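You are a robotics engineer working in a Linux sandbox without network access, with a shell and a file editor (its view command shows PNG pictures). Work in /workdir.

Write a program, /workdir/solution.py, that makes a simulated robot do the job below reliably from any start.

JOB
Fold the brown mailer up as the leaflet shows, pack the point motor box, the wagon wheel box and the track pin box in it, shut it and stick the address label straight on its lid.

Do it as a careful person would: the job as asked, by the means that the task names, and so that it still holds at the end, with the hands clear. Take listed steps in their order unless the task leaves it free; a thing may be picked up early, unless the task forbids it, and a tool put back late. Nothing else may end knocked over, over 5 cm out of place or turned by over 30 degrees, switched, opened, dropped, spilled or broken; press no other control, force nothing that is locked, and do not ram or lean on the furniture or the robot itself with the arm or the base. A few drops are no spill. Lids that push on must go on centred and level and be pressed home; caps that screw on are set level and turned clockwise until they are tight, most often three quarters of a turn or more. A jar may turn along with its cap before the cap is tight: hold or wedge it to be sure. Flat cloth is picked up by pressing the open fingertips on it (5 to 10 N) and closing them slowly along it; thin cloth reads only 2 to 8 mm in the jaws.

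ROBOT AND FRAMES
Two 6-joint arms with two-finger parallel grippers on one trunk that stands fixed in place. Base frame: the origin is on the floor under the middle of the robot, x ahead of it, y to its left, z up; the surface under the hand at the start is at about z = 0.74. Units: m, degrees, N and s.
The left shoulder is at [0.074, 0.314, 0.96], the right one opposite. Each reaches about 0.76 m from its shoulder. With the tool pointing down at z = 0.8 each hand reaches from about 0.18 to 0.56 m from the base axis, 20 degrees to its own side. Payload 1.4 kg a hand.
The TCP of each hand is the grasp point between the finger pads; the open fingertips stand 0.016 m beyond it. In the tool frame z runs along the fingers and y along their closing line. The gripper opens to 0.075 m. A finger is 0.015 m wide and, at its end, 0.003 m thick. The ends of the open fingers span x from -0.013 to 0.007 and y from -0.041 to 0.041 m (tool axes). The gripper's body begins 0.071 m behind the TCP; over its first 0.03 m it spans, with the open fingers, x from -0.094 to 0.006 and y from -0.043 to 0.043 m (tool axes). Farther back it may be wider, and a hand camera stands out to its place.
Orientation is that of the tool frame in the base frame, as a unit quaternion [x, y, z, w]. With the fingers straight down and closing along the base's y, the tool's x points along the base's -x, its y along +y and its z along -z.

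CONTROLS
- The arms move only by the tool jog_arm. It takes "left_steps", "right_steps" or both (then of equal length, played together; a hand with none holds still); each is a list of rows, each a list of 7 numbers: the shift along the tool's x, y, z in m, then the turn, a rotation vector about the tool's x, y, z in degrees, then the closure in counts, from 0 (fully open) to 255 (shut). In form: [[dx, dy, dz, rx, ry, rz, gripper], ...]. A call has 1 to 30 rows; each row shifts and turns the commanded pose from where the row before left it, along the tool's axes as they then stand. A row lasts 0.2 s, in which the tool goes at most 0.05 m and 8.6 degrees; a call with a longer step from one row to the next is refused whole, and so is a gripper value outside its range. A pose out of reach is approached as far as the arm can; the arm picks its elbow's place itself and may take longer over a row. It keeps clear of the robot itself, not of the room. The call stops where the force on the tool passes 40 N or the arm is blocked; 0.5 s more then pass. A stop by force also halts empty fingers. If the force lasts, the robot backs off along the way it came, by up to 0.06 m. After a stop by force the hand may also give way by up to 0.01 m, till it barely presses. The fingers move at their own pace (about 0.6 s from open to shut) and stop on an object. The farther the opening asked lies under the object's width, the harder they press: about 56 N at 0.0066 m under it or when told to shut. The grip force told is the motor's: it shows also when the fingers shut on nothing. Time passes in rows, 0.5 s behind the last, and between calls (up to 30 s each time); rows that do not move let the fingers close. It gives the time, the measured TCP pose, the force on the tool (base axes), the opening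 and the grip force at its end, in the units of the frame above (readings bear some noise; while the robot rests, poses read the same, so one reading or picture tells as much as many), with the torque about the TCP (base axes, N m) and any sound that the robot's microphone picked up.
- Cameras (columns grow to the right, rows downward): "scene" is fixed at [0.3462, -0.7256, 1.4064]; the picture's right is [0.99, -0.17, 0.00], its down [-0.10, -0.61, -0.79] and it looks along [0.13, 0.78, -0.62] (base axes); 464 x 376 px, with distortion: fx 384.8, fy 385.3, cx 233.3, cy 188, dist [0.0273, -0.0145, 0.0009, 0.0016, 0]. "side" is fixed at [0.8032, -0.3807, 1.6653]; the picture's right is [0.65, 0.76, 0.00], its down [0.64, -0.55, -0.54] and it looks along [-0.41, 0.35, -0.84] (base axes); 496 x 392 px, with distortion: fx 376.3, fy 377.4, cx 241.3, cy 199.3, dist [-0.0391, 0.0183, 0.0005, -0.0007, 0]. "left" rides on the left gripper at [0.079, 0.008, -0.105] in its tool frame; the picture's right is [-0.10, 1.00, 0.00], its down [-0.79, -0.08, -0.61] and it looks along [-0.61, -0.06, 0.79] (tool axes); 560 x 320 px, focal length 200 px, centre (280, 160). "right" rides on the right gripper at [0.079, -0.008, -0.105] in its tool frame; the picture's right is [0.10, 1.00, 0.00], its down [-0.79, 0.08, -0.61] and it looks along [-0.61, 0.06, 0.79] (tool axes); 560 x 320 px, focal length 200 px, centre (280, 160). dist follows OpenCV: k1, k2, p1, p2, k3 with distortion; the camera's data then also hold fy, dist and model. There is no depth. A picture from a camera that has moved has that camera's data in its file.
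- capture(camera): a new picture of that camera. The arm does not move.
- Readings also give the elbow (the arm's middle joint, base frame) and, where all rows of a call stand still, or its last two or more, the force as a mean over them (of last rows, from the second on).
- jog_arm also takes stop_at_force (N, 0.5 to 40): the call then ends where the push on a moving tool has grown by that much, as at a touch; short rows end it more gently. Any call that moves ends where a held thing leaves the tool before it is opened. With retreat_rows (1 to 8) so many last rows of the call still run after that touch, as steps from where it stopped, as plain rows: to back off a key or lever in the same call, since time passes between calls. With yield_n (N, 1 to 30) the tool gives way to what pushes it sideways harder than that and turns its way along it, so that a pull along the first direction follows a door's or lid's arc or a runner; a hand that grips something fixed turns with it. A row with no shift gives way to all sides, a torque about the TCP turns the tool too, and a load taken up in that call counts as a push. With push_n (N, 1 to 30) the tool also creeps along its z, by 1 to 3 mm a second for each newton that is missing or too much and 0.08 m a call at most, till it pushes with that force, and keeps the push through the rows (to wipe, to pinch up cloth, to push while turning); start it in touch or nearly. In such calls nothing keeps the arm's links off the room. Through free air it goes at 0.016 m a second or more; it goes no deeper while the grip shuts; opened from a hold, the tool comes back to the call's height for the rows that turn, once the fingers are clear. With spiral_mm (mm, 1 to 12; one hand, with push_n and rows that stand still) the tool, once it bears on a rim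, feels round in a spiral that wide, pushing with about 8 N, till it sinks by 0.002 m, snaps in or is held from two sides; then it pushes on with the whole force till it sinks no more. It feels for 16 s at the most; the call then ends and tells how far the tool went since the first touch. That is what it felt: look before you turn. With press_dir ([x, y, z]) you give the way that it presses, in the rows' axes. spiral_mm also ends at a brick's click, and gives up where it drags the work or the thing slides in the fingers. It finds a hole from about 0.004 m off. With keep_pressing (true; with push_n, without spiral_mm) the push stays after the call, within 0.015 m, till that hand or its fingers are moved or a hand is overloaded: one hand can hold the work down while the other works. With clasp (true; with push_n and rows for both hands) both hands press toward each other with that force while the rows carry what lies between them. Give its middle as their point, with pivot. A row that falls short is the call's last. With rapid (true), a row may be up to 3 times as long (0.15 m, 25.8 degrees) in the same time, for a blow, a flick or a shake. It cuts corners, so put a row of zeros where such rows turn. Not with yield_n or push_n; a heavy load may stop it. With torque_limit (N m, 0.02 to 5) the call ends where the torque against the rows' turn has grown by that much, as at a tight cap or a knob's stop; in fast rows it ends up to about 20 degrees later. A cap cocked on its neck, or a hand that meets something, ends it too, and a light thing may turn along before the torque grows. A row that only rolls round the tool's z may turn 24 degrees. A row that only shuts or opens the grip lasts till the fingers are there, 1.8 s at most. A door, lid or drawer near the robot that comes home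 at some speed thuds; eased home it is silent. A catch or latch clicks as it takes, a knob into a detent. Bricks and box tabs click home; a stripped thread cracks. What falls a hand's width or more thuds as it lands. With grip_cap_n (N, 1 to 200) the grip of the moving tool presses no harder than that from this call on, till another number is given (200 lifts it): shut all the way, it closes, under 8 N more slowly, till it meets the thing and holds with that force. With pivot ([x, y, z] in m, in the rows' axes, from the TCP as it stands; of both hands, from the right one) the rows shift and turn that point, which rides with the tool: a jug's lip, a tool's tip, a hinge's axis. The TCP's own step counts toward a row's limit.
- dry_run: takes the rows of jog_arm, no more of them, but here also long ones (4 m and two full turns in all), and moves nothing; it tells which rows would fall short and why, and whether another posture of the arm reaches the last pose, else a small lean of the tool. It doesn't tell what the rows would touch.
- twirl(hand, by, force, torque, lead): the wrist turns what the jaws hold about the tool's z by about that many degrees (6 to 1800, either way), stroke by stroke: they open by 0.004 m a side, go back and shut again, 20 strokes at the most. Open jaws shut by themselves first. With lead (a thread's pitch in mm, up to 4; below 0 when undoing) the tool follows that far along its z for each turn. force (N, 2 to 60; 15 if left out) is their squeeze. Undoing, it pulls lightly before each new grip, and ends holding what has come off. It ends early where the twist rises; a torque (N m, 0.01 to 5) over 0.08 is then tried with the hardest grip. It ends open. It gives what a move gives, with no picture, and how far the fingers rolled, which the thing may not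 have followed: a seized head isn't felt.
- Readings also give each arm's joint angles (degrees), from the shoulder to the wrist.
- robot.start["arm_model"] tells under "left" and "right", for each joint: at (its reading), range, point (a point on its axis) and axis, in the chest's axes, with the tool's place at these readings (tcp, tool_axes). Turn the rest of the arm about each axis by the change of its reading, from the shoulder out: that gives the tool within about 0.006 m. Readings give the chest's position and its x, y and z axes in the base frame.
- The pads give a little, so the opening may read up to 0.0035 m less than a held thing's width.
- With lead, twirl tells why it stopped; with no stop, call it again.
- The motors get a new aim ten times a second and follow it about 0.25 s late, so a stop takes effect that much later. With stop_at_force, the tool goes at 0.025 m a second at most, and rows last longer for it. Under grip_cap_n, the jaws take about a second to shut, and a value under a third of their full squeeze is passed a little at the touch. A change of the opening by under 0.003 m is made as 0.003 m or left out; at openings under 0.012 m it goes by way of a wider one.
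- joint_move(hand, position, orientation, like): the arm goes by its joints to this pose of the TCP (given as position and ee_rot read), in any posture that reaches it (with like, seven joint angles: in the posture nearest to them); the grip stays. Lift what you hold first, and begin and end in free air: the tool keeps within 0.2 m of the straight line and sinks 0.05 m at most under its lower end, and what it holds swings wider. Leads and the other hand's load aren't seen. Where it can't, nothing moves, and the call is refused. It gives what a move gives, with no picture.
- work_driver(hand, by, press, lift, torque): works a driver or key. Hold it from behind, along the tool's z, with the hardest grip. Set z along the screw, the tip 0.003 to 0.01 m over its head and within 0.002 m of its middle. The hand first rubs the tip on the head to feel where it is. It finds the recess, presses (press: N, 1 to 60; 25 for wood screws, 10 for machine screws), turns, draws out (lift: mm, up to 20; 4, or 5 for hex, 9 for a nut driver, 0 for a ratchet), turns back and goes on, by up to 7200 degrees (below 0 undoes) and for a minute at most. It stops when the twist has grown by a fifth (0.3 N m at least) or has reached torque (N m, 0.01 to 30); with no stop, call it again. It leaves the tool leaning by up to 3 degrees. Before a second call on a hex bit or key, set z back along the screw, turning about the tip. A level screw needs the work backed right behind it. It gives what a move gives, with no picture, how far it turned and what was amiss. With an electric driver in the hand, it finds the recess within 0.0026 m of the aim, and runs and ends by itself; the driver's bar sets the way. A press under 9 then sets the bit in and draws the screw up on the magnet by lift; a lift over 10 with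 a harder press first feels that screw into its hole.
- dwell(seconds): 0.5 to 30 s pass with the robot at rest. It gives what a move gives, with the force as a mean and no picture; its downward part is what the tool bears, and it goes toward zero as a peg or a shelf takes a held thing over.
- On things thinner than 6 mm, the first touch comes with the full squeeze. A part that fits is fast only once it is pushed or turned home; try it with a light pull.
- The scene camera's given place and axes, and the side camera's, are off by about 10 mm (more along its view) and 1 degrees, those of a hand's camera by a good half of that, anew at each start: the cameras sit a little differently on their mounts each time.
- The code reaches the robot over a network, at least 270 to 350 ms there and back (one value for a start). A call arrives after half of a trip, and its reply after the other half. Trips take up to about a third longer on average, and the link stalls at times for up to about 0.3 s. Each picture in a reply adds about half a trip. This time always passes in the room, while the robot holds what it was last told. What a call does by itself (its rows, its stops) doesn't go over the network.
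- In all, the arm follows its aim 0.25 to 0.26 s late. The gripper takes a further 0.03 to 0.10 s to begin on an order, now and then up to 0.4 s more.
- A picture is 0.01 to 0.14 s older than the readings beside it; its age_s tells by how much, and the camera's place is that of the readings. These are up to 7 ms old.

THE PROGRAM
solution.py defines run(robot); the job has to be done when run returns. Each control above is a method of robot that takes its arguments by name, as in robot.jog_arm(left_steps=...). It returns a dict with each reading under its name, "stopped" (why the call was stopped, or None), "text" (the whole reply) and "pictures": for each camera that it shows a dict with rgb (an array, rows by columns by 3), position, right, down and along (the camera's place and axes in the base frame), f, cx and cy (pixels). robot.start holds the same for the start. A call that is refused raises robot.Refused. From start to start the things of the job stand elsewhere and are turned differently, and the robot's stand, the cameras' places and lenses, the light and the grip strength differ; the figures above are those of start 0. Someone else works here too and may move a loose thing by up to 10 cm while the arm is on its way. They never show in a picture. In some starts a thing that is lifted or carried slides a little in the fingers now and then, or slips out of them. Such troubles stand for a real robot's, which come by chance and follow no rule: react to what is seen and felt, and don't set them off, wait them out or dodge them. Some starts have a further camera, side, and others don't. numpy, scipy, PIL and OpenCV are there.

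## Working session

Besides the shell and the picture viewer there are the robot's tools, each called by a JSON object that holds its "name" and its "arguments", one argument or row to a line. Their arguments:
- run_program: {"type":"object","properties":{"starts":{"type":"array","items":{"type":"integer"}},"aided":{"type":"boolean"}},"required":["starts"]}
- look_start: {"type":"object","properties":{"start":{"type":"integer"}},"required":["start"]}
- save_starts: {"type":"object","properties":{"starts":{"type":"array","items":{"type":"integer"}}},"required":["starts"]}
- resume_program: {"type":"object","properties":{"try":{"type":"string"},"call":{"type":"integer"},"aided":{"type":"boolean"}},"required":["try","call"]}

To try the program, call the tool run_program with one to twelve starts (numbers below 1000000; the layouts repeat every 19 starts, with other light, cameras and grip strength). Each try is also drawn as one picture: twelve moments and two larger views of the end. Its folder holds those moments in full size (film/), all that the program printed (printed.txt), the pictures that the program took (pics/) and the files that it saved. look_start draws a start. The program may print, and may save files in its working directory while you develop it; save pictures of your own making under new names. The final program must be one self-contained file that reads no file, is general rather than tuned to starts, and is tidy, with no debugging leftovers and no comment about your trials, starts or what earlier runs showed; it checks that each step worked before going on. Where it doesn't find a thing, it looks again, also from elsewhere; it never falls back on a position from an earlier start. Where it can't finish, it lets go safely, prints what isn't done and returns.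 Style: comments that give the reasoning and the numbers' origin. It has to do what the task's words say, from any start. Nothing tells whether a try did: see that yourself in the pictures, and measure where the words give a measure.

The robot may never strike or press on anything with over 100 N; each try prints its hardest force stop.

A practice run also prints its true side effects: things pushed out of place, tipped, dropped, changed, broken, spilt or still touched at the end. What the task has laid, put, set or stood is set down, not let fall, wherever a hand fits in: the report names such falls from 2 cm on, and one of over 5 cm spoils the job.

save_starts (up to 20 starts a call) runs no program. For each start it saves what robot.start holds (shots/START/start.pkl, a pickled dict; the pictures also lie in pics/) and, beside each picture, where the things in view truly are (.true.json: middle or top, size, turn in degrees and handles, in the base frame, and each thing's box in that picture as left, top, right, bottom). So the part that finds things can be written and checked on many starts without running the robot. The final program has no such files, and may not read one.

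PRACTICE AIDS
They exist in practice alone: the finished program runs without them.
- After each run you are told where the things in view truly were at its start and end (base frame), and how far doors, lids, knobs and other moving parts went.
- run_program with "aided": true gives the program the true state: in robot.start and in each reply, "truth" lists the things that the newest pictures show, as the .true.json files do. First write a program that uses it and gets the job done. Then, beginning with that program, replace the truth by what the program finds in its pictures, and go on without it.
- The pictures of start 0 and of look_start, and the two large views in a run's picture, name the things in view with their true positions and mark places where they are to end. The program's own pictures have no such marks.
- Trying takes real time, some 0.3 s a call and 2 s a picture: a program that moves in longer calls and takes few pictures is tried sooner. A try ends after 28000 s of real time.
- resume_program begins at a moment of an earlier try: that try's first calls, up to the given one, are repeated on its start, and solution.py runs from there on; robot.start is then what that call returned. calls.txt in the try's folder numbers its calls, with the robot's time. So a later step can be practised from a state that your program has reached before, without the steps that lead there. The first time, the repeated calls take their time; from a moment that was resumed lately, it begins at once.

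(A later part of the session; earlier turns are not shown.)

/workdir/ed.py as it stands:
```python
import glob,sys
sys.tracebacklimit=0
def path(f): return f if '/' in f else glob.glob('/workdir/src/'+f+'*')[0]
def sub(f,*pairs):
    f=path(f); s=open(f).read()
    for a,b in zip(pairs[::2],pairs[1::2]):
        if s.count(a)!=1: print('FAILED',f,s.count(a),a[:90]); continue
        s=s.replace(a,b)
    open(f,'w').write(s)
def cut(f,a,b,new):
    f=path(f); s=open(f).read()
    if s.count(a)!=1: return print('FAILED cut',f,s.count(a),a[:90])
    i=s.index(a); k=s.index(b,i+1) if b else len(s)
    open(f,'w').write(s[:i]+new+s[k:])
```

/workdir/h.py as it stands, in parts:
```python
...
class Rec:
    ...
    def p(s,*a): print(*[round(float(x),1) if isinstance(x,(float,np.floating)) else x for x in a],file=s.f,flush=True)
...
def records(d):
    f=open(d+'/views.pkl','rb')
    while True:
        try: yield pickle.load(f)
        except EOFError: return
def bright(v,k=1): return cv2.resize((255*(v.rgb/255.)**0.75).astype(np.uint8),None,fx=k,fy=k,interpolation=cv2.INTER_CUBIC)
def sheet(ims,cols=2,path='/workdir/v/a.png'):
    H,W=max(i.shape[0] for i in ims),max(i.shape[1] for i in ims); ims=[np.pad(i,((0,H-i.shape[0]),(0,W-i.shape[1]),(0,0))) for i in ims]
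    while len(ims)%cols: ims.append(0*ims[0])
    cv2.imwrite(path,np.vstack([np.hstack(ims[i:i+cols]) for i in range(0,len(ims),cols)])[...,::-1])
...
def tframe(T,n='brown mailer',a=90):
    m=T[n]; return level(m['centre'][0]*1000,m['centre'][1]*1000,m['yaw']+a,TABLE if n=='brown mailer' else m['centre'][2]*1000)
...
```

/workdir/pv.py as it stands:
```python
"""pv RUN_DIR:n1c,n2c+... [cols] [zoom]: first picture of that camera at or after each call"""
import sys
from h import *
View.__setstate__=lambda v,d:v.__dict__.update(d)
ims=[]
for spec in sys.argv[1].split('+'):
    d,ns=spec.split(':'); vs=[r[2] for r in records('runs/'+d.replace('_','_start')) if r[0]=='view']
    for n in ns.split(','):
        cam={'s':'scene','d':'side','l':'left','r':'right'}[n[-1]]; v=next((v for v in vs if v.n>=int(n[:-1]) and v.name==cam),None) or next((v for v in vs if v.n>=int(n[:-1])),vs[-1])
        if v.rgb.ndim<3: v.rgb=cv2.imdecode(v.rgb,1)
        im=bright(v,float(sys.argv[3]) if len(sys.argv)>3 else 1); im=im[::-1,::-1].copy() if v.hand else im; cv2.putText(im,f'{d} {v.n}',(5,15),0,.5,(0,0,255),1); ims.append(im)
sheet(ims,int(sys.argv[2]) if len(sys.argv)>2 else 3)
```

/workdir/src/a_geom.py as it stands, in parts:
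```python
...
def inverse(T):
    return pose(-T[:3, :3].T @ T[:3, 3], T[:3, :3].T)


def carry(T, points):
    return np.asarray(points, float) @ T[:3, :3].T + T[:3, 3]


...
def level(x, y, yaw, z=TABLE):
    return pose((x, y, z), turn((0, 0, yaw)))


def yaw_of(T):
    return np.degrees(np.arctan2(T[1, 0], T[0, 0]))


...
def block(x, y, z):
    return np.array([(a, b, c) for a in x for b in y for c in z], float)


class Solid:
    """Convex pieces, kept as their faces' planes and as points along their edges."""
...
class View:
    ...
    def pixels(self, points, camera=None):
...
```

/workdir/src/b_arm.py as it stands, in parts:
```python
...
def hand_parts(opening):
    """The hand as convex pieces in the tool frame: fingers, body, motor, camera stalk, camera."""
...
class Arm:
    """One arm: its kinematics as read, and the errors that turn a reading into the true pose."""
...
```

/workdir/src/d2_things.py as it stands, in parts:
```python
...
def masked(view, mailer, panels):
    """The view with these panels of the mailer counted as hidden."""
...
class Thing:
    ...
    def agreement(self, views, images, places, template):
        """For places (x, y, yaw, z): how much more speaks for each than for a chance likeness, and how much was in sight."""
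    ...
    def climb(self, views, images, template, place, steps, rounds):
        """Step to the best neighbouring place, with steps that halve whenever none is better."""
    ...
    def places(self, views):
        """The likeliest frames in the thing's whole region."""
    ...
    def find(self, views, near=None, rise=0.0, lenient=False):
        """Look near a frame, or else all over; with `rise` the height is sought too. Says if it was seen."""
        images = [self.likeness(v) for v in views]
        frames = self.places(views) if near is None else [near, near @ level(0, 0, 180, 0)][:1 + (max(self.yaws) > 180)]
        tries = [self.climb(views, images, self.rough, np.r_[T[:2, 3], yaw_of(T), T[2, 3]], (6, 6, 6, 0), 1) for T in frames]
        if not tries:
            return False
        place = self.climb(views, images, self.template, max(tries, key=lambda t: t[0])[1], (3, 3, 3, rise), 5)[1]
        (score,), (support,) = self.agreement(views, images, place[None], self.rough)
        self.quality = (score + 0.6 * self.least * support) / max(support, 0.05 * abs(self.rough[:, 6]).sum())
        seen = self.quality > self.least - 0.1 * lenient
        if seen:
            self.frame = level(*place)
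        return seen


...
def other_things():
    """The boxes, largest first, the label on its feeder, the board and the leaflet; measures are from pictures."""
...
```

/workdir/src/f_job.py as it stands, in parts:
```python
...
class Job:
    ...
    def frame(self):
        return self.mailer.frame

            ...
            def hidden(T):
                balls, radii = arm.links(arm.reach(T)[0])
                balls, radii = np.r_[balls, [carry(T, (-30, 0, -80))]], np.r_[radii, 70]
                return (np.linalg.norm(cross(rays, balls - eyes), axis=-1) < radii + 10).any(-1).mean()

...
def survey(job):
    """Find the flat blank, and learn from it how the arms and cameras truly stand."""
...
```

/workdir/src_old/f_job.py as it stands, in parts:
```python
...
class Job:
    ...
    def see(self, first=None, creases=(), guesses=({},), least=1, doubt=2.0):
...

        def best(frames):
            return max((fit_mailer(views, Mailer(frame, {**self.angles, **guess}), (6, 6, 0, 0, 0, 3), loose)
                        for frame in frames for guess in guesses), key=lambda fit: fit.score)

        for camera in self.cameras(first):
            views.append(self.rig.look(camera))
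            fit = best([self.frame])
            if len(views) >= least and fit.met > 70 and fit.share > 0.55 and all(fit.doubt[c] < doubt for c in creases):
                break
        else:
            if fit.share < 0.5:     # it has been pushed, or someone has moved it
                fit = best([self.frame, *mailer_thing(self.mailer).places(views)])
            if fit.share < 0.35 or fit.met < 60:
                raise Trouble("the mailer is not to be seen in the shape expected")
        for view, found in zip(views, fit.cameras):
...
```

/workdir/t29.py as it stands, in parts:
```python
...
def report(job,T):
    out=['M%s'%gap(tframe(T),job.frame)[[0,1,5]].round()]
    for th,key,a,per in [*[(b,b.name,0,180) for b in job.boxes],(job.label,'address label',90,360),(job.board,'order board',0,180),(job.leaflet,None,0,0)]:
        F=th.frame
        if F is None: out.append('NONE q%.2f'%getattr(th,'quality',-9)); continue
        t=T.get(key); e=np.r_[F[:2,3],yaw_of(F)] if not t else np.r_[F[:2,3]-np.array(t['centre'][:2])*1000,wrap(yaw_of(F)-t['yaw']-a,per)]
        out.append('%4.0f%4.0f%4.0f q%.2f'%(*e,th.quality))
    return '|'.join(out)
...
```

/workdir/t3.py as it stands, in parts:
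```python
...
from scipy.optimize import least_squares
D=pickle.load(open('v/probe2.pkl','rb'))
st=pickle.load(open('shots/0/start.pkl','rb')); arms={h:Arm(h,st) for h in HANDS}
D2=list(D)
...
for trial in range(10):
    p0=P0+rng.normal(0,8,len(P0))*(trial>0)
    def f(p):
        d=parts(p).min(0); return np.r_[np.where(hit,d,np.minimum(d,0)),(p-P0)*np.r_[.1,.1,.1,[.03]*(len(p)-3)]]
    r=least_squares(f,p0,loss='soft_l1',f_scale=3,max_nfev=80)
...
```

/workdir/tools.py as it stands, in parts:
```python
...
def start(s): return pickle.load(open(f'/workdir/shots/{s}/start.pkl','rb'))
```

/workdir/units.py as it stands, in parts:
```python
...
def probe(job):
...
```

View /workdir/v/a.png

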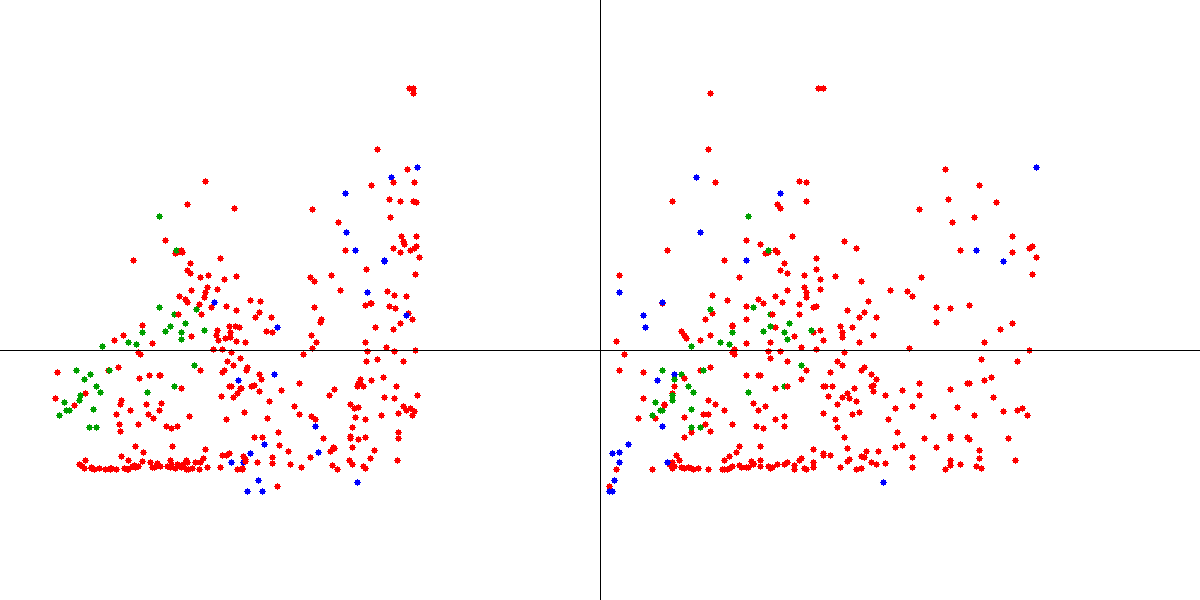

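```bash
cd /workdir; cat > t4.py <<'E'
from h import *
P=pickle.load(open('runs/091_start19/probe.pkl','rb'))
o=[]
for h,A,Z,q,t in P:
    s=re.search(r"row 3: the arm would meet the robot's body; short by ([\d.]+)",t)
    if s:
        L=np.linalg.norm(A[:3,3]-Z[:3,3]); d=float(s[1])*1000; o.append((round(L),round(d),round(L-d)))
o.sort(); print(o[:60]); print(o[-50:])
E
python3 t4.py
```

```text
[(151, 18, 133), (155, 8, 147), (159, 28, 131), (160, 30, 130), (172, 8, 164), (172, 26, 146), (175, 46, 129), (176, 8, 168), (176, 38, 138), (176, 48, 128), (180, 40, 140), (180, 47, 133), (187, 10, 177), (187, 47, 140), (188, 4, 184), (188, 35, 153), (192, 45, 147), (192, 61, 131), (196, 5, 191), (196, 26, 170), (199, 67, 132), (200, 6, 194), (200, 42, 158), (204, 4, 200), (204, 5, 199), (204, 12, 192), (204, 61, 143), (204, 61, 143), (204, 69, 135), (207, 19, 188), (208, 7, 201), (208, 8, 200), (208, 70, 138), (208, 80, 128), (211, 23, 188), (212, 7, 205), (216, 44, 172), (219, 8, 211), (219, 68, 151), (220, 31, 189), (220, 86, 134), (220, 91, 129), (223, 73, 150), (224, 86, 138), (224, 93, 131), (227, 34, 193), (227, 75, 152), (228, 24, 204), (228, 73, 155), (228, 84, 144), (231, 78, 153), (232, 35, 197), (232, 78, 154), (232, 93, 139), (236, 28, 208), (236, 97, 139), (236, 102, 134), (239, 75, 164), (240, 31, 209), (240, 84, 156)]
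[(308, 133, 175), (308, 134, 174), (308, 135, 173), (308, 139, 169), (308, 140, 168), (308, 140, 168), (308, 140, 168), (308, 144, 164), (308, 146, 162), (308, 146, 162), (308, 146, 162), (308, 146, 162), (308, 146, 162), (308, 147, 161), (308, 149, 159), (308, 150, 158), (308, 150, 158), (308, 153, 155), (308, 153, 155), (308, 154, 154), (308, 154, 154), (308, 154, 154), (308, 157, 151), (308, 157, 151), (308, 158, 150), (308, 158, 150), (308, 158, 150), (308, 159, 149), (308, 159, 149), (308, 160, 148), (308, 160, 148), (308, 163, 145), (308, 164, 144), (308, 167, 141), (308, 168, 140), (308, 170, 138), (308, 172, 136), (308, 172, 136), (308, 172, 136), (308, 173, 135), (308, 174, 134), (308, 174, 134), (308, 176, 132), (308, 178, 130), (308, 179, 129), (308, 179, 129), (308, 180, 128), (308, 180, 128), (308, 182, 126), (308, 182, 126)]
```

```bash
cd /workdir; sed -i 's/np.r_\[.1,.1,.1,\[.03\]/np.r_[3,3,3,[.03]/; s/p0=P0+rng.normal(0,8,len(P0))\*(trial>0)/p0=P0+rng.normal(0,8,len(P0))*(trial>0)*(np.arange(len(P0))>2)/' t3.py; python3 t3.py
```

```text
2235 2059 2497 2134 3552 2078 3977 2283 2194 2452 2058.8676936969023 [169.9 800.  870.6  36.4  27.6  16. ]
[[  34.8    8.4   70.5   31.1]
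 [  -7.    40.   -39.1   10.2]
 [ -20.1    0.6 -100.9   21.7]
 [  57.9   19.  -186.1  -22.4]
 [  90.4    0.1 -125.3    4.1]
 [ -94.6   -0.1  -60.2   52.2]
 [   1.7   56.6  -61.3    1.5]
 [  -7.1  -47.1  -56.7   13.5]]
[-11.5  -5.   -1.5   0.1   1.8   6.9  37.4] [  0   0   0  13  14   0   9 149  31  56  82] -12.014456356469054
l [236. 259. 822.] [  8.  -7. 149.  29.  84.  -3.] 37.0 3
r [ 223. -207.  809.] [ -2.  -2. 159.  12.  54.   4.] 21.0 7
l [226. 236. 839.] [ -3. -24. 161.  23.  59. -22.] 20.0 7
l [224. 281. 791.] [-31.  20. 147.  26.  49. -15.] 14.0 7
l [207. 122. 843.] [ 47.  -2. 139.  31.  82. -10.] 14.0 3
l [200. 141. 836.] [ 11.  -2. 160.   6.  42.  11.] -11.0 3
l [199. 261. 822.] [-21.   3. 151.  37.  52. -30.] 11.0 3
r [ 228. -180.  797.] [ -9.  17. 169. -24.  41.  38.] 10.0 10
l [221. 132. 839.] [ 55.   1. 137.  35.  91. -49.] -10.0 8
l [204. 115. 835.] [ 50.   7. 131.  37.  90.  10.] 10.0 10
r [256. -98. 768.] [ 63.  23. 138.   5. 117. -10.] -9.0 7
r [ 300. -257.  814.] [ 28.   3. 147.  18. 128.  56.] 9.0 7
```

```bash
cd /workdir; cat > t4.py <<'E'
from h import *
D=pickle.load(open('v/probe2.pkl','rb'))
st=pickle.load(open('shots/0/start.pkl','rb')); arms={h:Arm(h,st) for h in HANDS}
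# the stand's front strip in the tool frame: draw the lines' nearest points
im=np.full((700,1400,3),255,np.uint8)
for d in D:
    if not d[3]: continue
    T=d[1]; ys=T[1,3]+np.arange(-250,250,2.); P=carry(inverse(T),block([170],ys,[850,865,880]))
    k=np.hypot(P[:,0]+35,P[:,1]).argmin(); p=P[k]; r=np.hypot(p[0]+35,p[1]); a=np.degrees(np.arctan2(abs(p[1]),p[0]+35))
    c=cv2.applyColorMap(np.uint8([[np.clip(-p[2],0,200)*1.27]]),cv2.COLORMAP_JET)[0,0].tolist()
    cv2.circle(im,(int(350+3*p[0]+100),int(650-3*abs(p[1]))),3,c,-1)
    c=cv2.applyColorMap(np.uint8([[a*1.41]]),cv2.COLORMAP_JET)[0,0].tolist()
    cv2.circle(im,(int(850+3*r),int(600+2.5*p[2])),3,c,-1)
for x in range(-150,101,50): cv2.putText(im,str(x),(450+3*x,670),0,.5,(0,0,0))
for x in range(0,151,50): cv2.putText(im,str(x),(850+3*x,670),0,.5,(0,0,0)); cv2.putText(im,str(x),(0,650-3*x),0,.5,(0,0,0))
for z in range(-200,1,50): cv2.putText(im,str(z),(800,int(600+2.5*z)),0,.5,(0,0,0))
sheet([im[...,::-1]],1)
E
python3 t4.py
```

```text
(no output)
```

View /workdir/v/a.png

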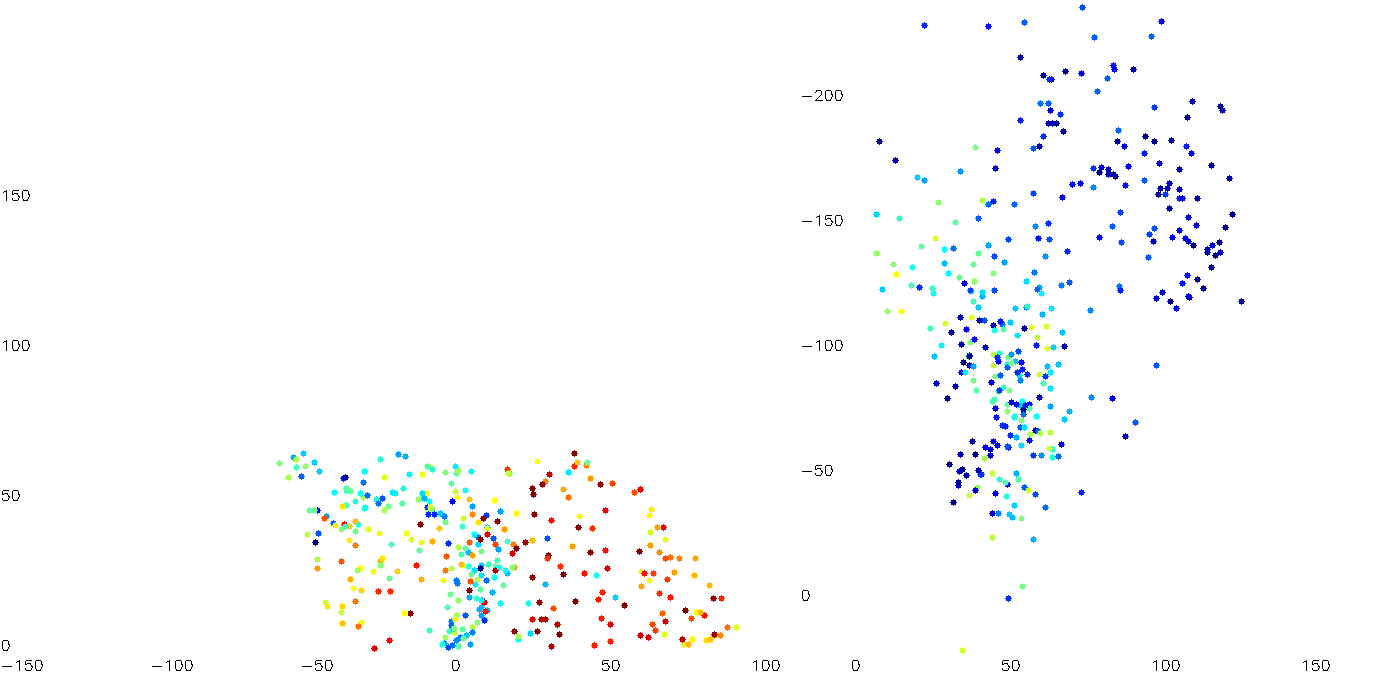

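```bash
cd /workdir; cat > t4.py <<'E'
from h import *
D=pickle.load(open('v/probe2.pkl','rb'))
st=pickle.load(open('shots/0/start.pkl','rb')); arms={h:Arm(h,st) for h in HANDS}
im=np.full((392,700,3),255,np.uint8)
S=Solid(hand_parts(38)[:8],4); C=Solid(hand_parts(38),4)
for d in D:
    if not d[3]: continue
    for s,c in ((S,(255,0,0)),):
        P=carry(d[1],s.points); P=P[(P[:,2]>845)&(P[:,2]<885)]
        if len(P): p=P[P[:,0].argmin()]; cv2.circle(im,(int(350-p[1]),int(392-(p[0]-100)*2)),2,c if carry(d[1],(1,0,0))[0]-d[1][0,3]>-.6 else (0,0,255),-1)
for x in range(100,290,25): cv2.putText(im,str(x),(0,392-(x-100)*2),0,.4,(0,0,0))
for y in range(-300,301,100): cv2.putText(im,str(y),(350-y,385),0,.4,(0,0,0))
sheet([im,cv2.imread('start0/pics/000_side.png')[...,::-1]],2)
E
python3 t4.py
```

```text
(no output)
```

View /workdir/v/a.png

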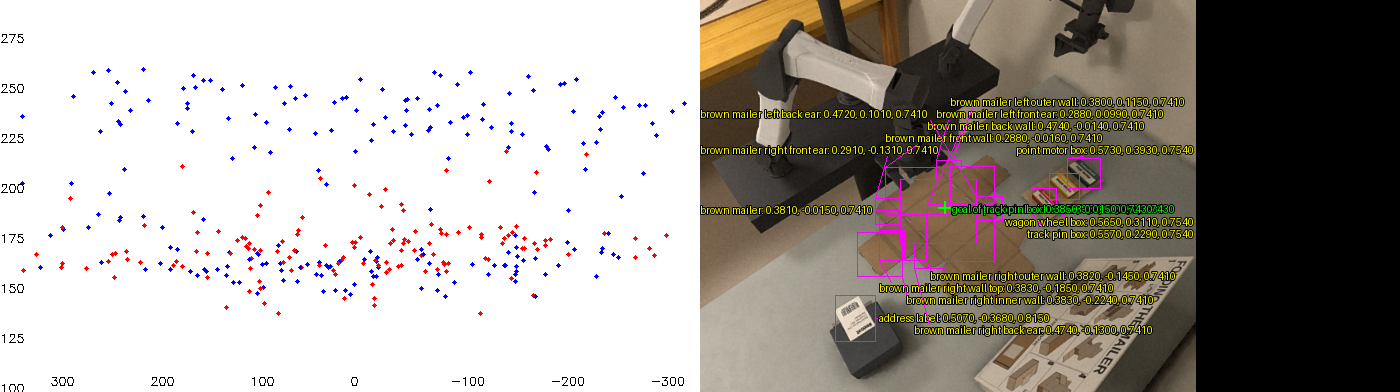

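```bash
cd /workdir; for d in runs/08[5-9]* runs/090*; do n=$(grep -c click $d/log.txt); [ $n -gt 0 ] && echo "$(basename $d): $(grep -E 'click|check.*(Louter|Router)|CHECK (left|tray)' $d/log.txt | sed -E 's/ +/ /g; s/.*NOTE ([0-9]+) heard/\1/; s/^\[([0-9]+)\].* ([LR]outer.*)/<\1 \2>/; s/CHECK (\w+).*/\1/' | tr '\n' ';' | cut -c1-600)"; done; ./ov 90 '*' 12
```

```text
088_start29: 668 click, click;<688 Router=90/90 Rtop=93/90>;tray;
090_start22: 548 click, click;<556 Louter=89/90 Ltop=82/86 Linner=82/94>;<579 Louter=90/90 Ltop=94/88>;left;<615 Router=0/1 Rtop=1/-2>;<634 Router=0/1 Rtop=1/-2>;<653 Router=1/1 Rtop=1/-2>;<710 Router=90/90 Rtop=93/79 Rinner=92/100>;tray;935 click, click;
090_start23: 563 click, click;<568 Louter=90/90 Ltop=79/81 Linner=80/98>;<590 Louter=89/90 Ltop=94/82 Linner=92/98>;left;655 click, click;<662 Router=90/90 Rtop=94/90>;tray;
== 090_start20: cal:33 ears:166 back:329 front:429 twisted:491  808s
 !! raising the back wall: the right hand has shut to 5 mm, not on what it should hold
 STOP 369 stopped in row 2 (left hand): the force on the tool passed its limit at 41 N (the readings are from after the 
 !! folding the front panel: the move was stopped: stopped in row 2 (left hand): the force on the tool passed its limit at 41 N (t
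 LAG 378 right [-1 6 16 2 1 0.] [ 0 -1 0.] [35 56 66 50 83 20.]
 LAG 431 right [ 1 0 -13 1 -0 -0.] [ 0 -1 -0.] [-65 2 108 76 69 -90.]
 STOP 623 stopped in row 4 (left hand): the force on the tool passed its limit at 42 N (the readings are from after the 
 !! rolling the left side wall in: the move was stopped: stopped in row 4 (left hand): the force on the tool passed its limit at 4
lib.Defeat: rolling the left side wall in
== 090_start21: cal:37 ears:292 back:462 front:599 twisted:674  1090s
 !! moving the mailer: the move was stopped: left hand out of reach, approached as far as the arm can
 LAG 73 left [ 4 1 25 6 6 -1.] [ 1 1 -0.] [-36 2 100 82 81 -85.]
 LAG 76 left [-27 21 -8 6 6 -1.] [1 1 1.] [ 28 24 130 19 91 35.]
 !! moving the mailer: the move was stopped: right hand out of reach, approached as far as the arm can
 LAG 112 right [-38 -6 -4 -1 9 1.] [0 0 1.] [ 24 26 128 22 80 27.]
 LAG 180 left [-34 6 -11 1 8 -0.] [-1 2 12.] [ 20 42 101 39 88 26.]
 STOP 495 stopped in row 2 (left hand): the force on the tool passed its limit at 45 N (the readings are from after the 
 !! folding the front panel: the move was stopped: stopped in row 2 (left hand): the force on the tool passed its limit at 45 N (t
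 LAG 501 right [ 5 -0 -26 6 -1 -1.] [ 0 0 -1.] [-45 4 109 75 66 -92.]
 LAG 523 right [ 5 16 19 6 -1 0.] [-0 -1 -0.] [30 43 95 20 72 24.]
 STOP 725 stopped in row 6 (left hand): the arm was blocked; the commanded pose is now the measured one
lib.Defeat: rolling the left side wall in
== 090_start22: cal:41 ears:172 back:286 front:393 twisted:480 left:579 tray:712 motor:812 wheel:853 pin:903 wings:944 tuck:965 shut:1025  1709s
 !! turning the left front ear in: the left hand has shut to 0 mm, not on what it should hold
 STOP 606 stopped in row 6 (right hand): the arm was blocked; the commanded pose is now the measured one
 LAG 616 right [-12 -8 1 -2 3 -0.] [1 1 0.] [ 16 21 131 13 90 11.]
 LAG 714 left [-4 20 2 3 0 7.] [-0 0 0.] [ 37 16 116 34 112 48.]
 !! packing the point motor box: the left arm was stopped on its way: stopped in row 1 (left hand): the held thing left the tool; 
 !! sticking the label on: the fingers have missed it
 label 0 False
 !! sticking the label on: the fingers have missed it
 label 0 False
 !! sticking the label on: the fingers have missed it
 label 0 False
lib.Defeat: sticking the label on
== 090_start23: cal:37 ears:211 back:306 front:410 twisted:496 left:590 tray:664 motor:756 wheel:797  1292s
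 LAG 88 left [-34 23 -17 6 8 -1.] [ 0 5 16.] [22 43 99 37 92 28.]
 LAG 229 right [13 6 2 1 -3 0.] [-2 -1 -1.] [26 68 35 82 85 20.]
 !! turning the left front ear in: the left hand has shut to 0 mm, not on what it should hold
 NOTE 701 heard thud
 !! packing the point motor box: the left arm was stopped on its way: stopped in row 18 (left hand): the held thing left the tool;
 !! packing the track pin box: the left hand feels nothing to bear on
lib.Defeat: packing the track pin box
== 090_start24: cal:33 ears:209 back:417 front:541 twisted:602 left:680 tray:762  1349s
 !! moving the mailer: the move was stopped: left hand out of reach, approached as far as the arm can
 LAG 63 left [ -1 7 -18 3 13 0.] [ 2 0 -0.] [-17 8 102 76 78 -84.]
 LAG 66 left [-32 27 -18 6 10 -0.] [ 5 6 30.] [ 43 30 121 21 85 -5.]
 LAG 136 right [14 3 11 1 -3 0.] [-1 0 1.] [ 21 30 114 18 81 15.]
 LAG 211 right [40 18 -6 4 -9 0.] [-2 -1 -1.] [24 71 32 75 85 17.]
 LAG 232 right [25 11 -3 3 -7 -0.] [-3 -2 -1.] [24 69 35 75 85 18.]
 LAG 368 right [ 3 4 -10 1 -1 -1.] [0 0 0.] [-61 1 107 68 70 -95.]
 LAG 763 right [ 1 1 -23 2 -1 -0.] [ 1 -2 0.] [-62 3 108 66 69 -96.]
[780] check LOST {'Rtop': 74, 'Rinner': 105, 'back': 82, 'Linner': 100, 'Ltop': 62}
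 !! moving the mailer: the mailer is not to be seen in the shape expected
 STOP 793 stopped in row 3 (left hand): the force on the tool passed its limit at 47 N (the readings are from after the 
 !! moving the mailer: the move was stopped: stopped in row 3 (left hand): the force on the tool passed its limit at 47 N (the rea
== 090_start26: cal:33 ears:174 back:366 front:440 twisted:497  802s
 !! rolling the left side wall in: the left hand finds no free way to [307 264 789.]
 !! rolling the left side wall in: the left hand finds no free way to [339 280 789.]
lib.Defeat: rolling the left side wall in
```

```bash
cd /workdir; ls runs/090_start2*/trace.pkl runs/091*/trace.pkl 2>&1 | head -3; ./sl 90 40 24 'ZZZ' | sed -n 1,40p | cut -c1-130 | grep -A22 twisted
```

```text
ls: cannot access 'runs/090_start2*/trace.pkl': No such file or directory
runs/091_start19/trace.pkl
runs/091_start20/trace.pkl
CHECK twisted 602 1000s cpu80 [354 -12] 0
[605] approach 2v 0.78/358 e[-13 -9 -2] back=34/34
[617] hold_back_up 3v 0.70/539 moved[6.7 -0 2.8] e[-15 -10 -2] back=92/91
[620] hold_back_up 2v 0.74/347 moved[8.9 2.1 0.9] e[-16 -12 -1] back=89/90
[637] nip 2v 0.82/286 e[-14 -11 -2] Linner=8/11
[654] lift_side 4v 0.74/675 moved[-4.2 -6.8 2.9] e[-16 -11 -1] Louter=32 Ltop=7/1 Linner=6/16 RBear=88/93
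[656] approach 1v 0.78/175 e[-14 -12 -1] Ltop=7/1 Linner=6/16 RBear=88/94
 STOP 662 stopped in row 6 (left hand): the held thing left the tool; the commanded pose is now the measured one
 bear 0 21 [-6 6.3 17.7] 770.0
[680] check 4v 0.72/532 moved[6.6 2.4 -3.7] e[-16 -12 -2] Louter=90/90 Ltop=93/75 Linner=94/104
CHECK left 680 1182s cpu89 [377 -14] 3
[682] approach 1v 0.63/124 e[-16 -10 -2] Ltop=90/75 Linner=90/104
[698] approach 1v 0.81/102 e[-15 -9 -1] back=89/82 Ltop=90/76 Linner=90/105
[712] nip 2v 0.69/169 e[-13 -10 -2] back=89/82 Ltop=90/75 Linner=90/105 Rinner=8/10
[714] approach 1v 0.62/198 e[-13 -11 -2] back=89/82 Ltop=90/75 Linner=90/105
[732] lift_side 4v 0.65/544 moved[2.6 3.6 -0.8] e[-14 -10 -2] TILT2 back=89/82 Ltop=90/74 Linner=90/106 Router=35 Rtop=9/1 Rinner=
[735] approach 2v 0.66/304 e[-12 -8 -2] TILT2 back=89/82 Ltop=90/74 Linner=90/107 Rtop=9/1 Rinner=8/16
 bear 0 21 [-6.4 -4.5 15.4] 770.3
 bear 0 21 [-8.7 -6.1 21.4] 769.5
[760] check 4v 0.72/625 e[-12 -8 -2] TILT2 Ltop=90/72 Linner=90/108 Router=90/90 Rtop=95/74 Rinner=93/105
CHECK tray 762 1349s cpu97 [366 83] 3
 LAG 763 right [1 1 -23 2 -1 -0] [1 -2 0] [-62 3 108 66 69 -96]
[766] approach 2v 0.68/459 e[-11 -10 -2] back=89/82 Ltop=90/69 Linner=90/110
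```

```bash
cd /workdir; ls runs/090_start22 | head -30; ./sl 90 60 23 | grep -A30 'CHECK tray' | cut -c1-140; sed -n '695,703p' runs/090_start23/calls.txt | cut -c1-200
```

```text
calls.txt
ck_back.pkl
ck_cal.pkl
ck_ears.pkl
ck_front.pkl
ck_last.pkl
ck_left.pkl
ck_motor.pkl
ck_pin.pkl
ck_shut.pkl
ck_tray.pkl
ck_tuck.pkl
ck_twisted.pkl
ck_wheel.pkl
ck_wings.pkl
film
film.png
log.txt
notes.txt
pics
printed.txt
solution.py
survey.pkl
views.pkl
CHECK tray 664 1154s cpu77 [365 -8] -1
[667] approach 1v 0.65/156 e[-9 2 -1] Ltop=90/81 Linner=90/98
[679] check 1v 0.69/278 e[-10 2 -1] Ltop=90/81 Linner=90/98
 grip 6 point motor box -194.0 -0.7 50
 STOP 701 stopped in row 18 (left hand): the held thing left the tool; the commanded pose is now the measured one
 NOTE 701 heard thud
 !! packing the point motor box: the left arm was stopped on its way: stopped in row 18 (left hand): the held thing left the tool; the comma
[706] approach 1v 0.71/145 e[-8 2 -1] Ltop=90/81 Linner=90/98
 grip 6 point motor box -180.0 -0.9 50
[736] approach 1v 0.96/158 e[-9 0 -1] Ltop=90/81 Linner=90/98
 slid 0 [0.4 0.6 -3.1 -179.1] 0.8
[751] approach 1v 0.76/154 e[-8 1 -1] Ltop=90/81 Linner=90/98
CHECK motor 756 1251s cpu83 [469 -11] 0
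 grip 6 wagon wheel box -180.0 -0.8 45
[777] approach 1v 0.97/139 e[-9 -0 -0] Ltop=90/81 Linner=90/98
 slid 0 [-3.8 -1.3 0.6 179.4] 0.9
[793] approach 1v 0.72/148 moved[4.4 -0.7 -1.1] e[-9 0 -1] Ltop=90/81 Linner=90/98
CHECK wheel 797 1292s cpu86 [472 -13] -1
 grip 6 track pin box -180.0 -0.8 40
[817] approach 1v 0.94/136 e[-9 0 0] Ltop=90/81 Linner=90/98
 slid 0 [-2.8 -0.2 0.1 179.4] 0.8
[835] approach 1v 0.73/148 e[-8 1 -0] Ltop=90/81 Linner=90/98
 grip 6 track pin box -180.0 -0.8 40
 bear 0 5 [0.1 0 0.2] 787.9
 bear 0 5 [-0.8 0.8 -0.5] 785.4
 bear 0 5 [-1.4 1.3 -0.6] 783.4
 bear 0 5 [0.3 -0.8 0.2] 782.3
 bear 0 5 [0.2 0.3 0.7] 781.1
 !! packing the track pin box: the left hand feels nothing to bear on
[873] approach 1v 0.74/143 e[-7 1 -0] Ltop=90/81 Linner=90/98
 grip 6 track pin box -180.0 -0.8 40
695 966.8 s jog_arm
696 967.8 s jog_arm
697 969.6 s jog_arm
698 971.2 s jog_arm
699 974.0 s jog_arm
700 975.3 s jog_arm
701 980.4 s jog_arm
702 981.8 s jog_arm
703 983.4 s jog_arm
```

```bash
cd /workdir; cat > t1.py <<'E'
from h import *
import glob
for d in sorted(glob.glob('runs/09*_start*/survey.pkl')):
    vs,M,T=pickle.load(open(d,'rb')); G=M.frame@inverse(tframe(T)); o=[d[5:16]]
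    vm=[masked(v,M,PANELS) for v in vs]
    for name,S in (('F%d'%sum(not v.hand for v in vs),[v for v in vm if not v.hand]),('A',[v for v in vm if v.good])):
      bs,_,board,leaf=other_things(); o.append('| '+name)
      for t in bs+[board]:
        ok=t.find(S,lenient=True); n={'board':'order board'}.get(t.name,t.name)
        o.append(f'{t.quality:.2f}'+(f'({np.linalg.norm(gap(G@tframe(T,n,0),t.frame)[:2]):.0f})' if ok and n in T else '' if ok else 'X'))
    print(*o)
E
python3 t1.py
```

```text
090_start20 | F2 0.40(17) 0.48(19) 0.43(16) 0.66(2) | A 0.27X 0.48(17) 0.68(2) 0.79(2)
090_start21 | F2 0.58(35) 0.54(40) 0.53(4) 0.74(6) | A 0.30(7) 0.41(20) 0.55(2) 0.80(2)
090_start22 | F2 0.40(8) 0.49(4) 0.50(3) 0.68(5) | A 0.35(15) 0.39(15) 0.58(5) 0.71(4)
090_start23 | F2 0.70(6) 0.71(2) 0.67(2) 0.69(4) | A 0.60(5) 0.70(3) 0.68(4) 0.69(4)
090_start24 | F2 0.46(5) 0.56(3) 0.49(1) 0.60(3) | A 0.59(3) 0.69(2) 0.73(1) 0.75(1)
090_start26 | F2 0.43(6) 0.61(1) 0.55(3) 0.65(3) | A 0.37(35) 0.62(2) 0.65(4) 0.76(2)
091_start20 | F2 0.40(16) 0.48(18) 0.44(16) 0.67(2) | A 0.27X 0.50(15) 0.68(2) 0.80(3)
091_start21 | F2 0.58(36) 0.53(40) 0.53(4) 0.73(6) | A 0.28X 0.42(20) 0.55(3) 0.80(2)
091_start22 | F2 0.44(6) 0.49(4) 0.46(4) 0.68(5) | A 0.36(15) 0.39(15) 0.39(4) 0.72(4)
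091_start23 | F2 0.70(6) 0.71(2) 0.67(2) 0.69(4) | A 0.61(4) 0.69(3) 0.68(4) 0.69(4)
091_start24 | F2 0.46(5) 0.56(2) 0.49(1) 0.60(4) | A 0.59(3) 0.69(2) 0.72(1) 0.75(1)
091_start26 | F2 0.43(6) 0.61(1) 0.55(3) 0.66(3) | A 0.37(35) 0.63(1) 0.65(3) 0.76(3)
091_start27 | F2 0.67(6) 0.60(5) 0.60(4) 0.74(5) | A 0.34(26) 0.49(20) 0.61(3) 0.84(4)
091_start28 | F2 0.55(4) 0.59(5) 0.57(3) 0.70(4) | A 0.47(6) 0.52(17) 0.65(3) 0.81(2)
091_start30 | F2 0.56(3) 0.63(5) 0.60(3) 0.74(3) | A 0.33(2) 0.61(4) 0.65(3) 0.76(4)
091_start31 | F2 0.65(5) 0.65(4) 0.66(5) 0.80(5) | A 0.61(4) 0.64(2) 0.66(4) 0.75(4)
091_start32 | F2 0.62(7) 0.69(5) 0.65(4) 0.69(4) | A 0.62(5) 0.73(3) 0.67(3) 0.73(4)
```

```bash
cd /workdir; cat > t4.py <<'E'
from h import *
ims=[]
for d in ('091_start20','091_start21','091_start22'):
    vs,M,T=pickle.load(open(f'runs/{d}/survey.pkl','rb')); G=M.frame@inverse(tframe(T)); S=[masked(v,M,PANELS) for v in vs if not v.hand]
    bs=other_things()[0]
    for t in bs: t.find(S,lenient=True)
    for v in S:
        c=v.pixels((G@tframe(T,'wagon wheel box',0))[:3,3]).astype(int); x0,y0=max(c[0]-40,0),max(c[1]-30,0); k=4
        im=bright(v)[y0:y0+60,x0:x0+80].copy(); hid=v.hidden[y0:y0+60,x0:x0+80]>0; im[hid]//=2; im=cv2.resize(im,None,fx=k,fy=k,interpolation=cv2.INTER_CUBIC)
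        for t in bs:
            L,W,_=t.size; P=[(L/2,W/2,0),(L/2,-W/2,0),(-L/2,-W/2,0),(-L/2,W/2,0)]
            for F,col in ((t.frame,(255,0,255)),(G@tframe(T,t.name,0),(0,255,255))): cv2.polylines(im,[((v.pixels(carry(F,P))-(x0,y0)+.5)*k).astype(np.int32)],True,col,1)
        ims.append(im); ims.append(cv2.resize((np.stack([bs[2].likeness(v),bs[0].likeness(v),bs[1].likeness(v)],-1)[y0:y0+60,x0:x0+80]*127+128).astype(np.uint8),None,fx=k,fy=k,interpolation=0))
sheet(ims,4)
E
python3 t4.py
```

```text
(no output)
```

View /workdir/v/a.png

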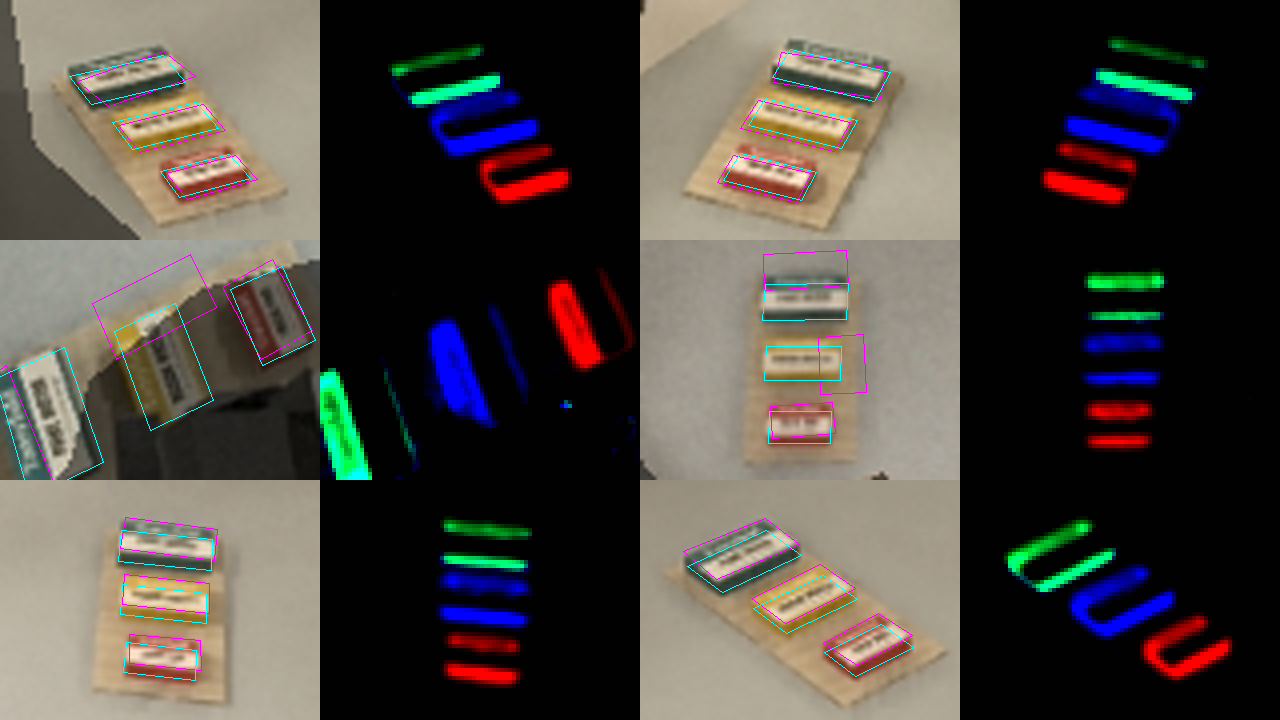

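```bash
cd /workdir; cat > e1.py <<'E'
from ed import *
sub('d2_','''        frames = self.places(views) if near is None else [near, near @ level(0, 0, 180, 0)][:1 + (max(self.yaws) > 180)]
        tries = [self.climb(views, images, self.rough, np.r_[T[:2, 3], yaw_of(T), T[2, 3]], (6, 6, 6, 0), 1) for T in frames]
        if not tries:
            return False
        place = self.climb(views, images, self.template, max(tries, key=lambda t: t[0])[1], (3, 3, 3, rise), 5)[1]
        (score,), (support,) = self.agreement(views, images, place[None], self.rough)
''','''
        def best(frames):
            tries = [self.climb(views, images, self.rough, np.r_[T[:2, 3], yaw_of(T), T[2, 3]], (6, 6, 6, 0), 2) for T in frames]
            return max(tries, key=lambda t: t[0])[1]

        frames = self.places(views) if near is None else [near]
        if not frames:
            return False
        place = best(frames)
        if max(self.yaws) > 180:    # a box's coloured side is easily taken for the stripe on its top
            place = best(level(*place) @ level(0, y, yaw, 0) for y in (0, -14, 14, -28, 28) for yaw in (0, 180))
        place = self.climb(views, images, self.template, place, (3, 3, 3, rise), 5)[1]
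        (score,), (support,) = self.agreement(views, images, place[None], self.rough)
''')
E
python3 e1.py; time python3 t1.py | grep 091
```

```text
091_start20 | F2 0.40(16) 0.48(18) 0.44(16) 0.67(2) | A 0.27X 0.50(15) 0.68(2) 0.80(3)
091_start21 | F2 0.58(35) 0.53(40) 0.52(3) 0.73(6) | A 0.29X 0.42(20) 0.55(2) 0.81(2)
091_start22 | F2 0.44(6) 0.53(4) 0.46(4) 0.68(5) | A 0.43(9) 0.56(5) 0.39(4) 0.71(4)
091_start23 | F2 0.70(6) 0.71(2) 0.67(3) 0.69(4) | A 0.61(4) 0.69(3) 0.68(4) 0.69(4)
091_start24 | F2 0.46(5) 0.56(2) 0.49(1) 0.60(3) | A 0.59(3) 0.69(2) 0.72(1) 0.75(1)
091_start26 | F2 0.43(6) 0.61(1) 0.55(3) 0.66(4) | A 0.37(35) 0.63(1) 0.65(3) 0.76(2)
091_start27 | F2 0.67(6) 0.60(5) 0.60(4) 0.74(5) | A 0.48(6) 0.49(20) 0.61(3) 0.85(3)
091_start28 | F2 0.55(4) 0.59(5) 0.57(3) 0.70(3) | A 0.47(6) 0.52(17) 0.65(3) 0.81(2)
091_start30 | F2 0.56(3) 0.63(5) 0.60(3) 0.74(4) | A 0.33(2) 0.61(4) 0.65(3) 0.76(4)
091_start31 | F2 0.65(5) 0.67(4) 0.66(5) 0.80(5) | A 0.61(3) 0.65(2) 0.66(4) 0.75(4)
091_start32 | F2 0.62(7) 0.69(5) 0.65(4) 0.69(4) | A 0.62(5) 0.73(3) 0.67(3) 0.72(4)
real	2m9.497s
user	2m9.616s
sys	0m0.667s
```

```bash
cd /workdir; python3 pv.py 090_23:817l,835l,837l,838l 2 1; python3 - <<'E'
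from h import *
for r in records('runs/090_start23'):
    if r[0]=='view' and 834<r[1]<845:
        T=r[3]; print(r[1],r[2].name,carry(inverse(tframe(T)),tframe(T,'track pin box',0)[:3,3]),T['track pin box']['n'],T['track pin box'].get('tilt'))
E
```

```text
835 left [19. -1. 44.] 835 0
840 left [19. -1. 44.] 840 0
841 scene [19. -1. 44.] 841 0
842 side [19. -1. 44.] 842 0
844 left [19. -1. 44.] 844 0
```

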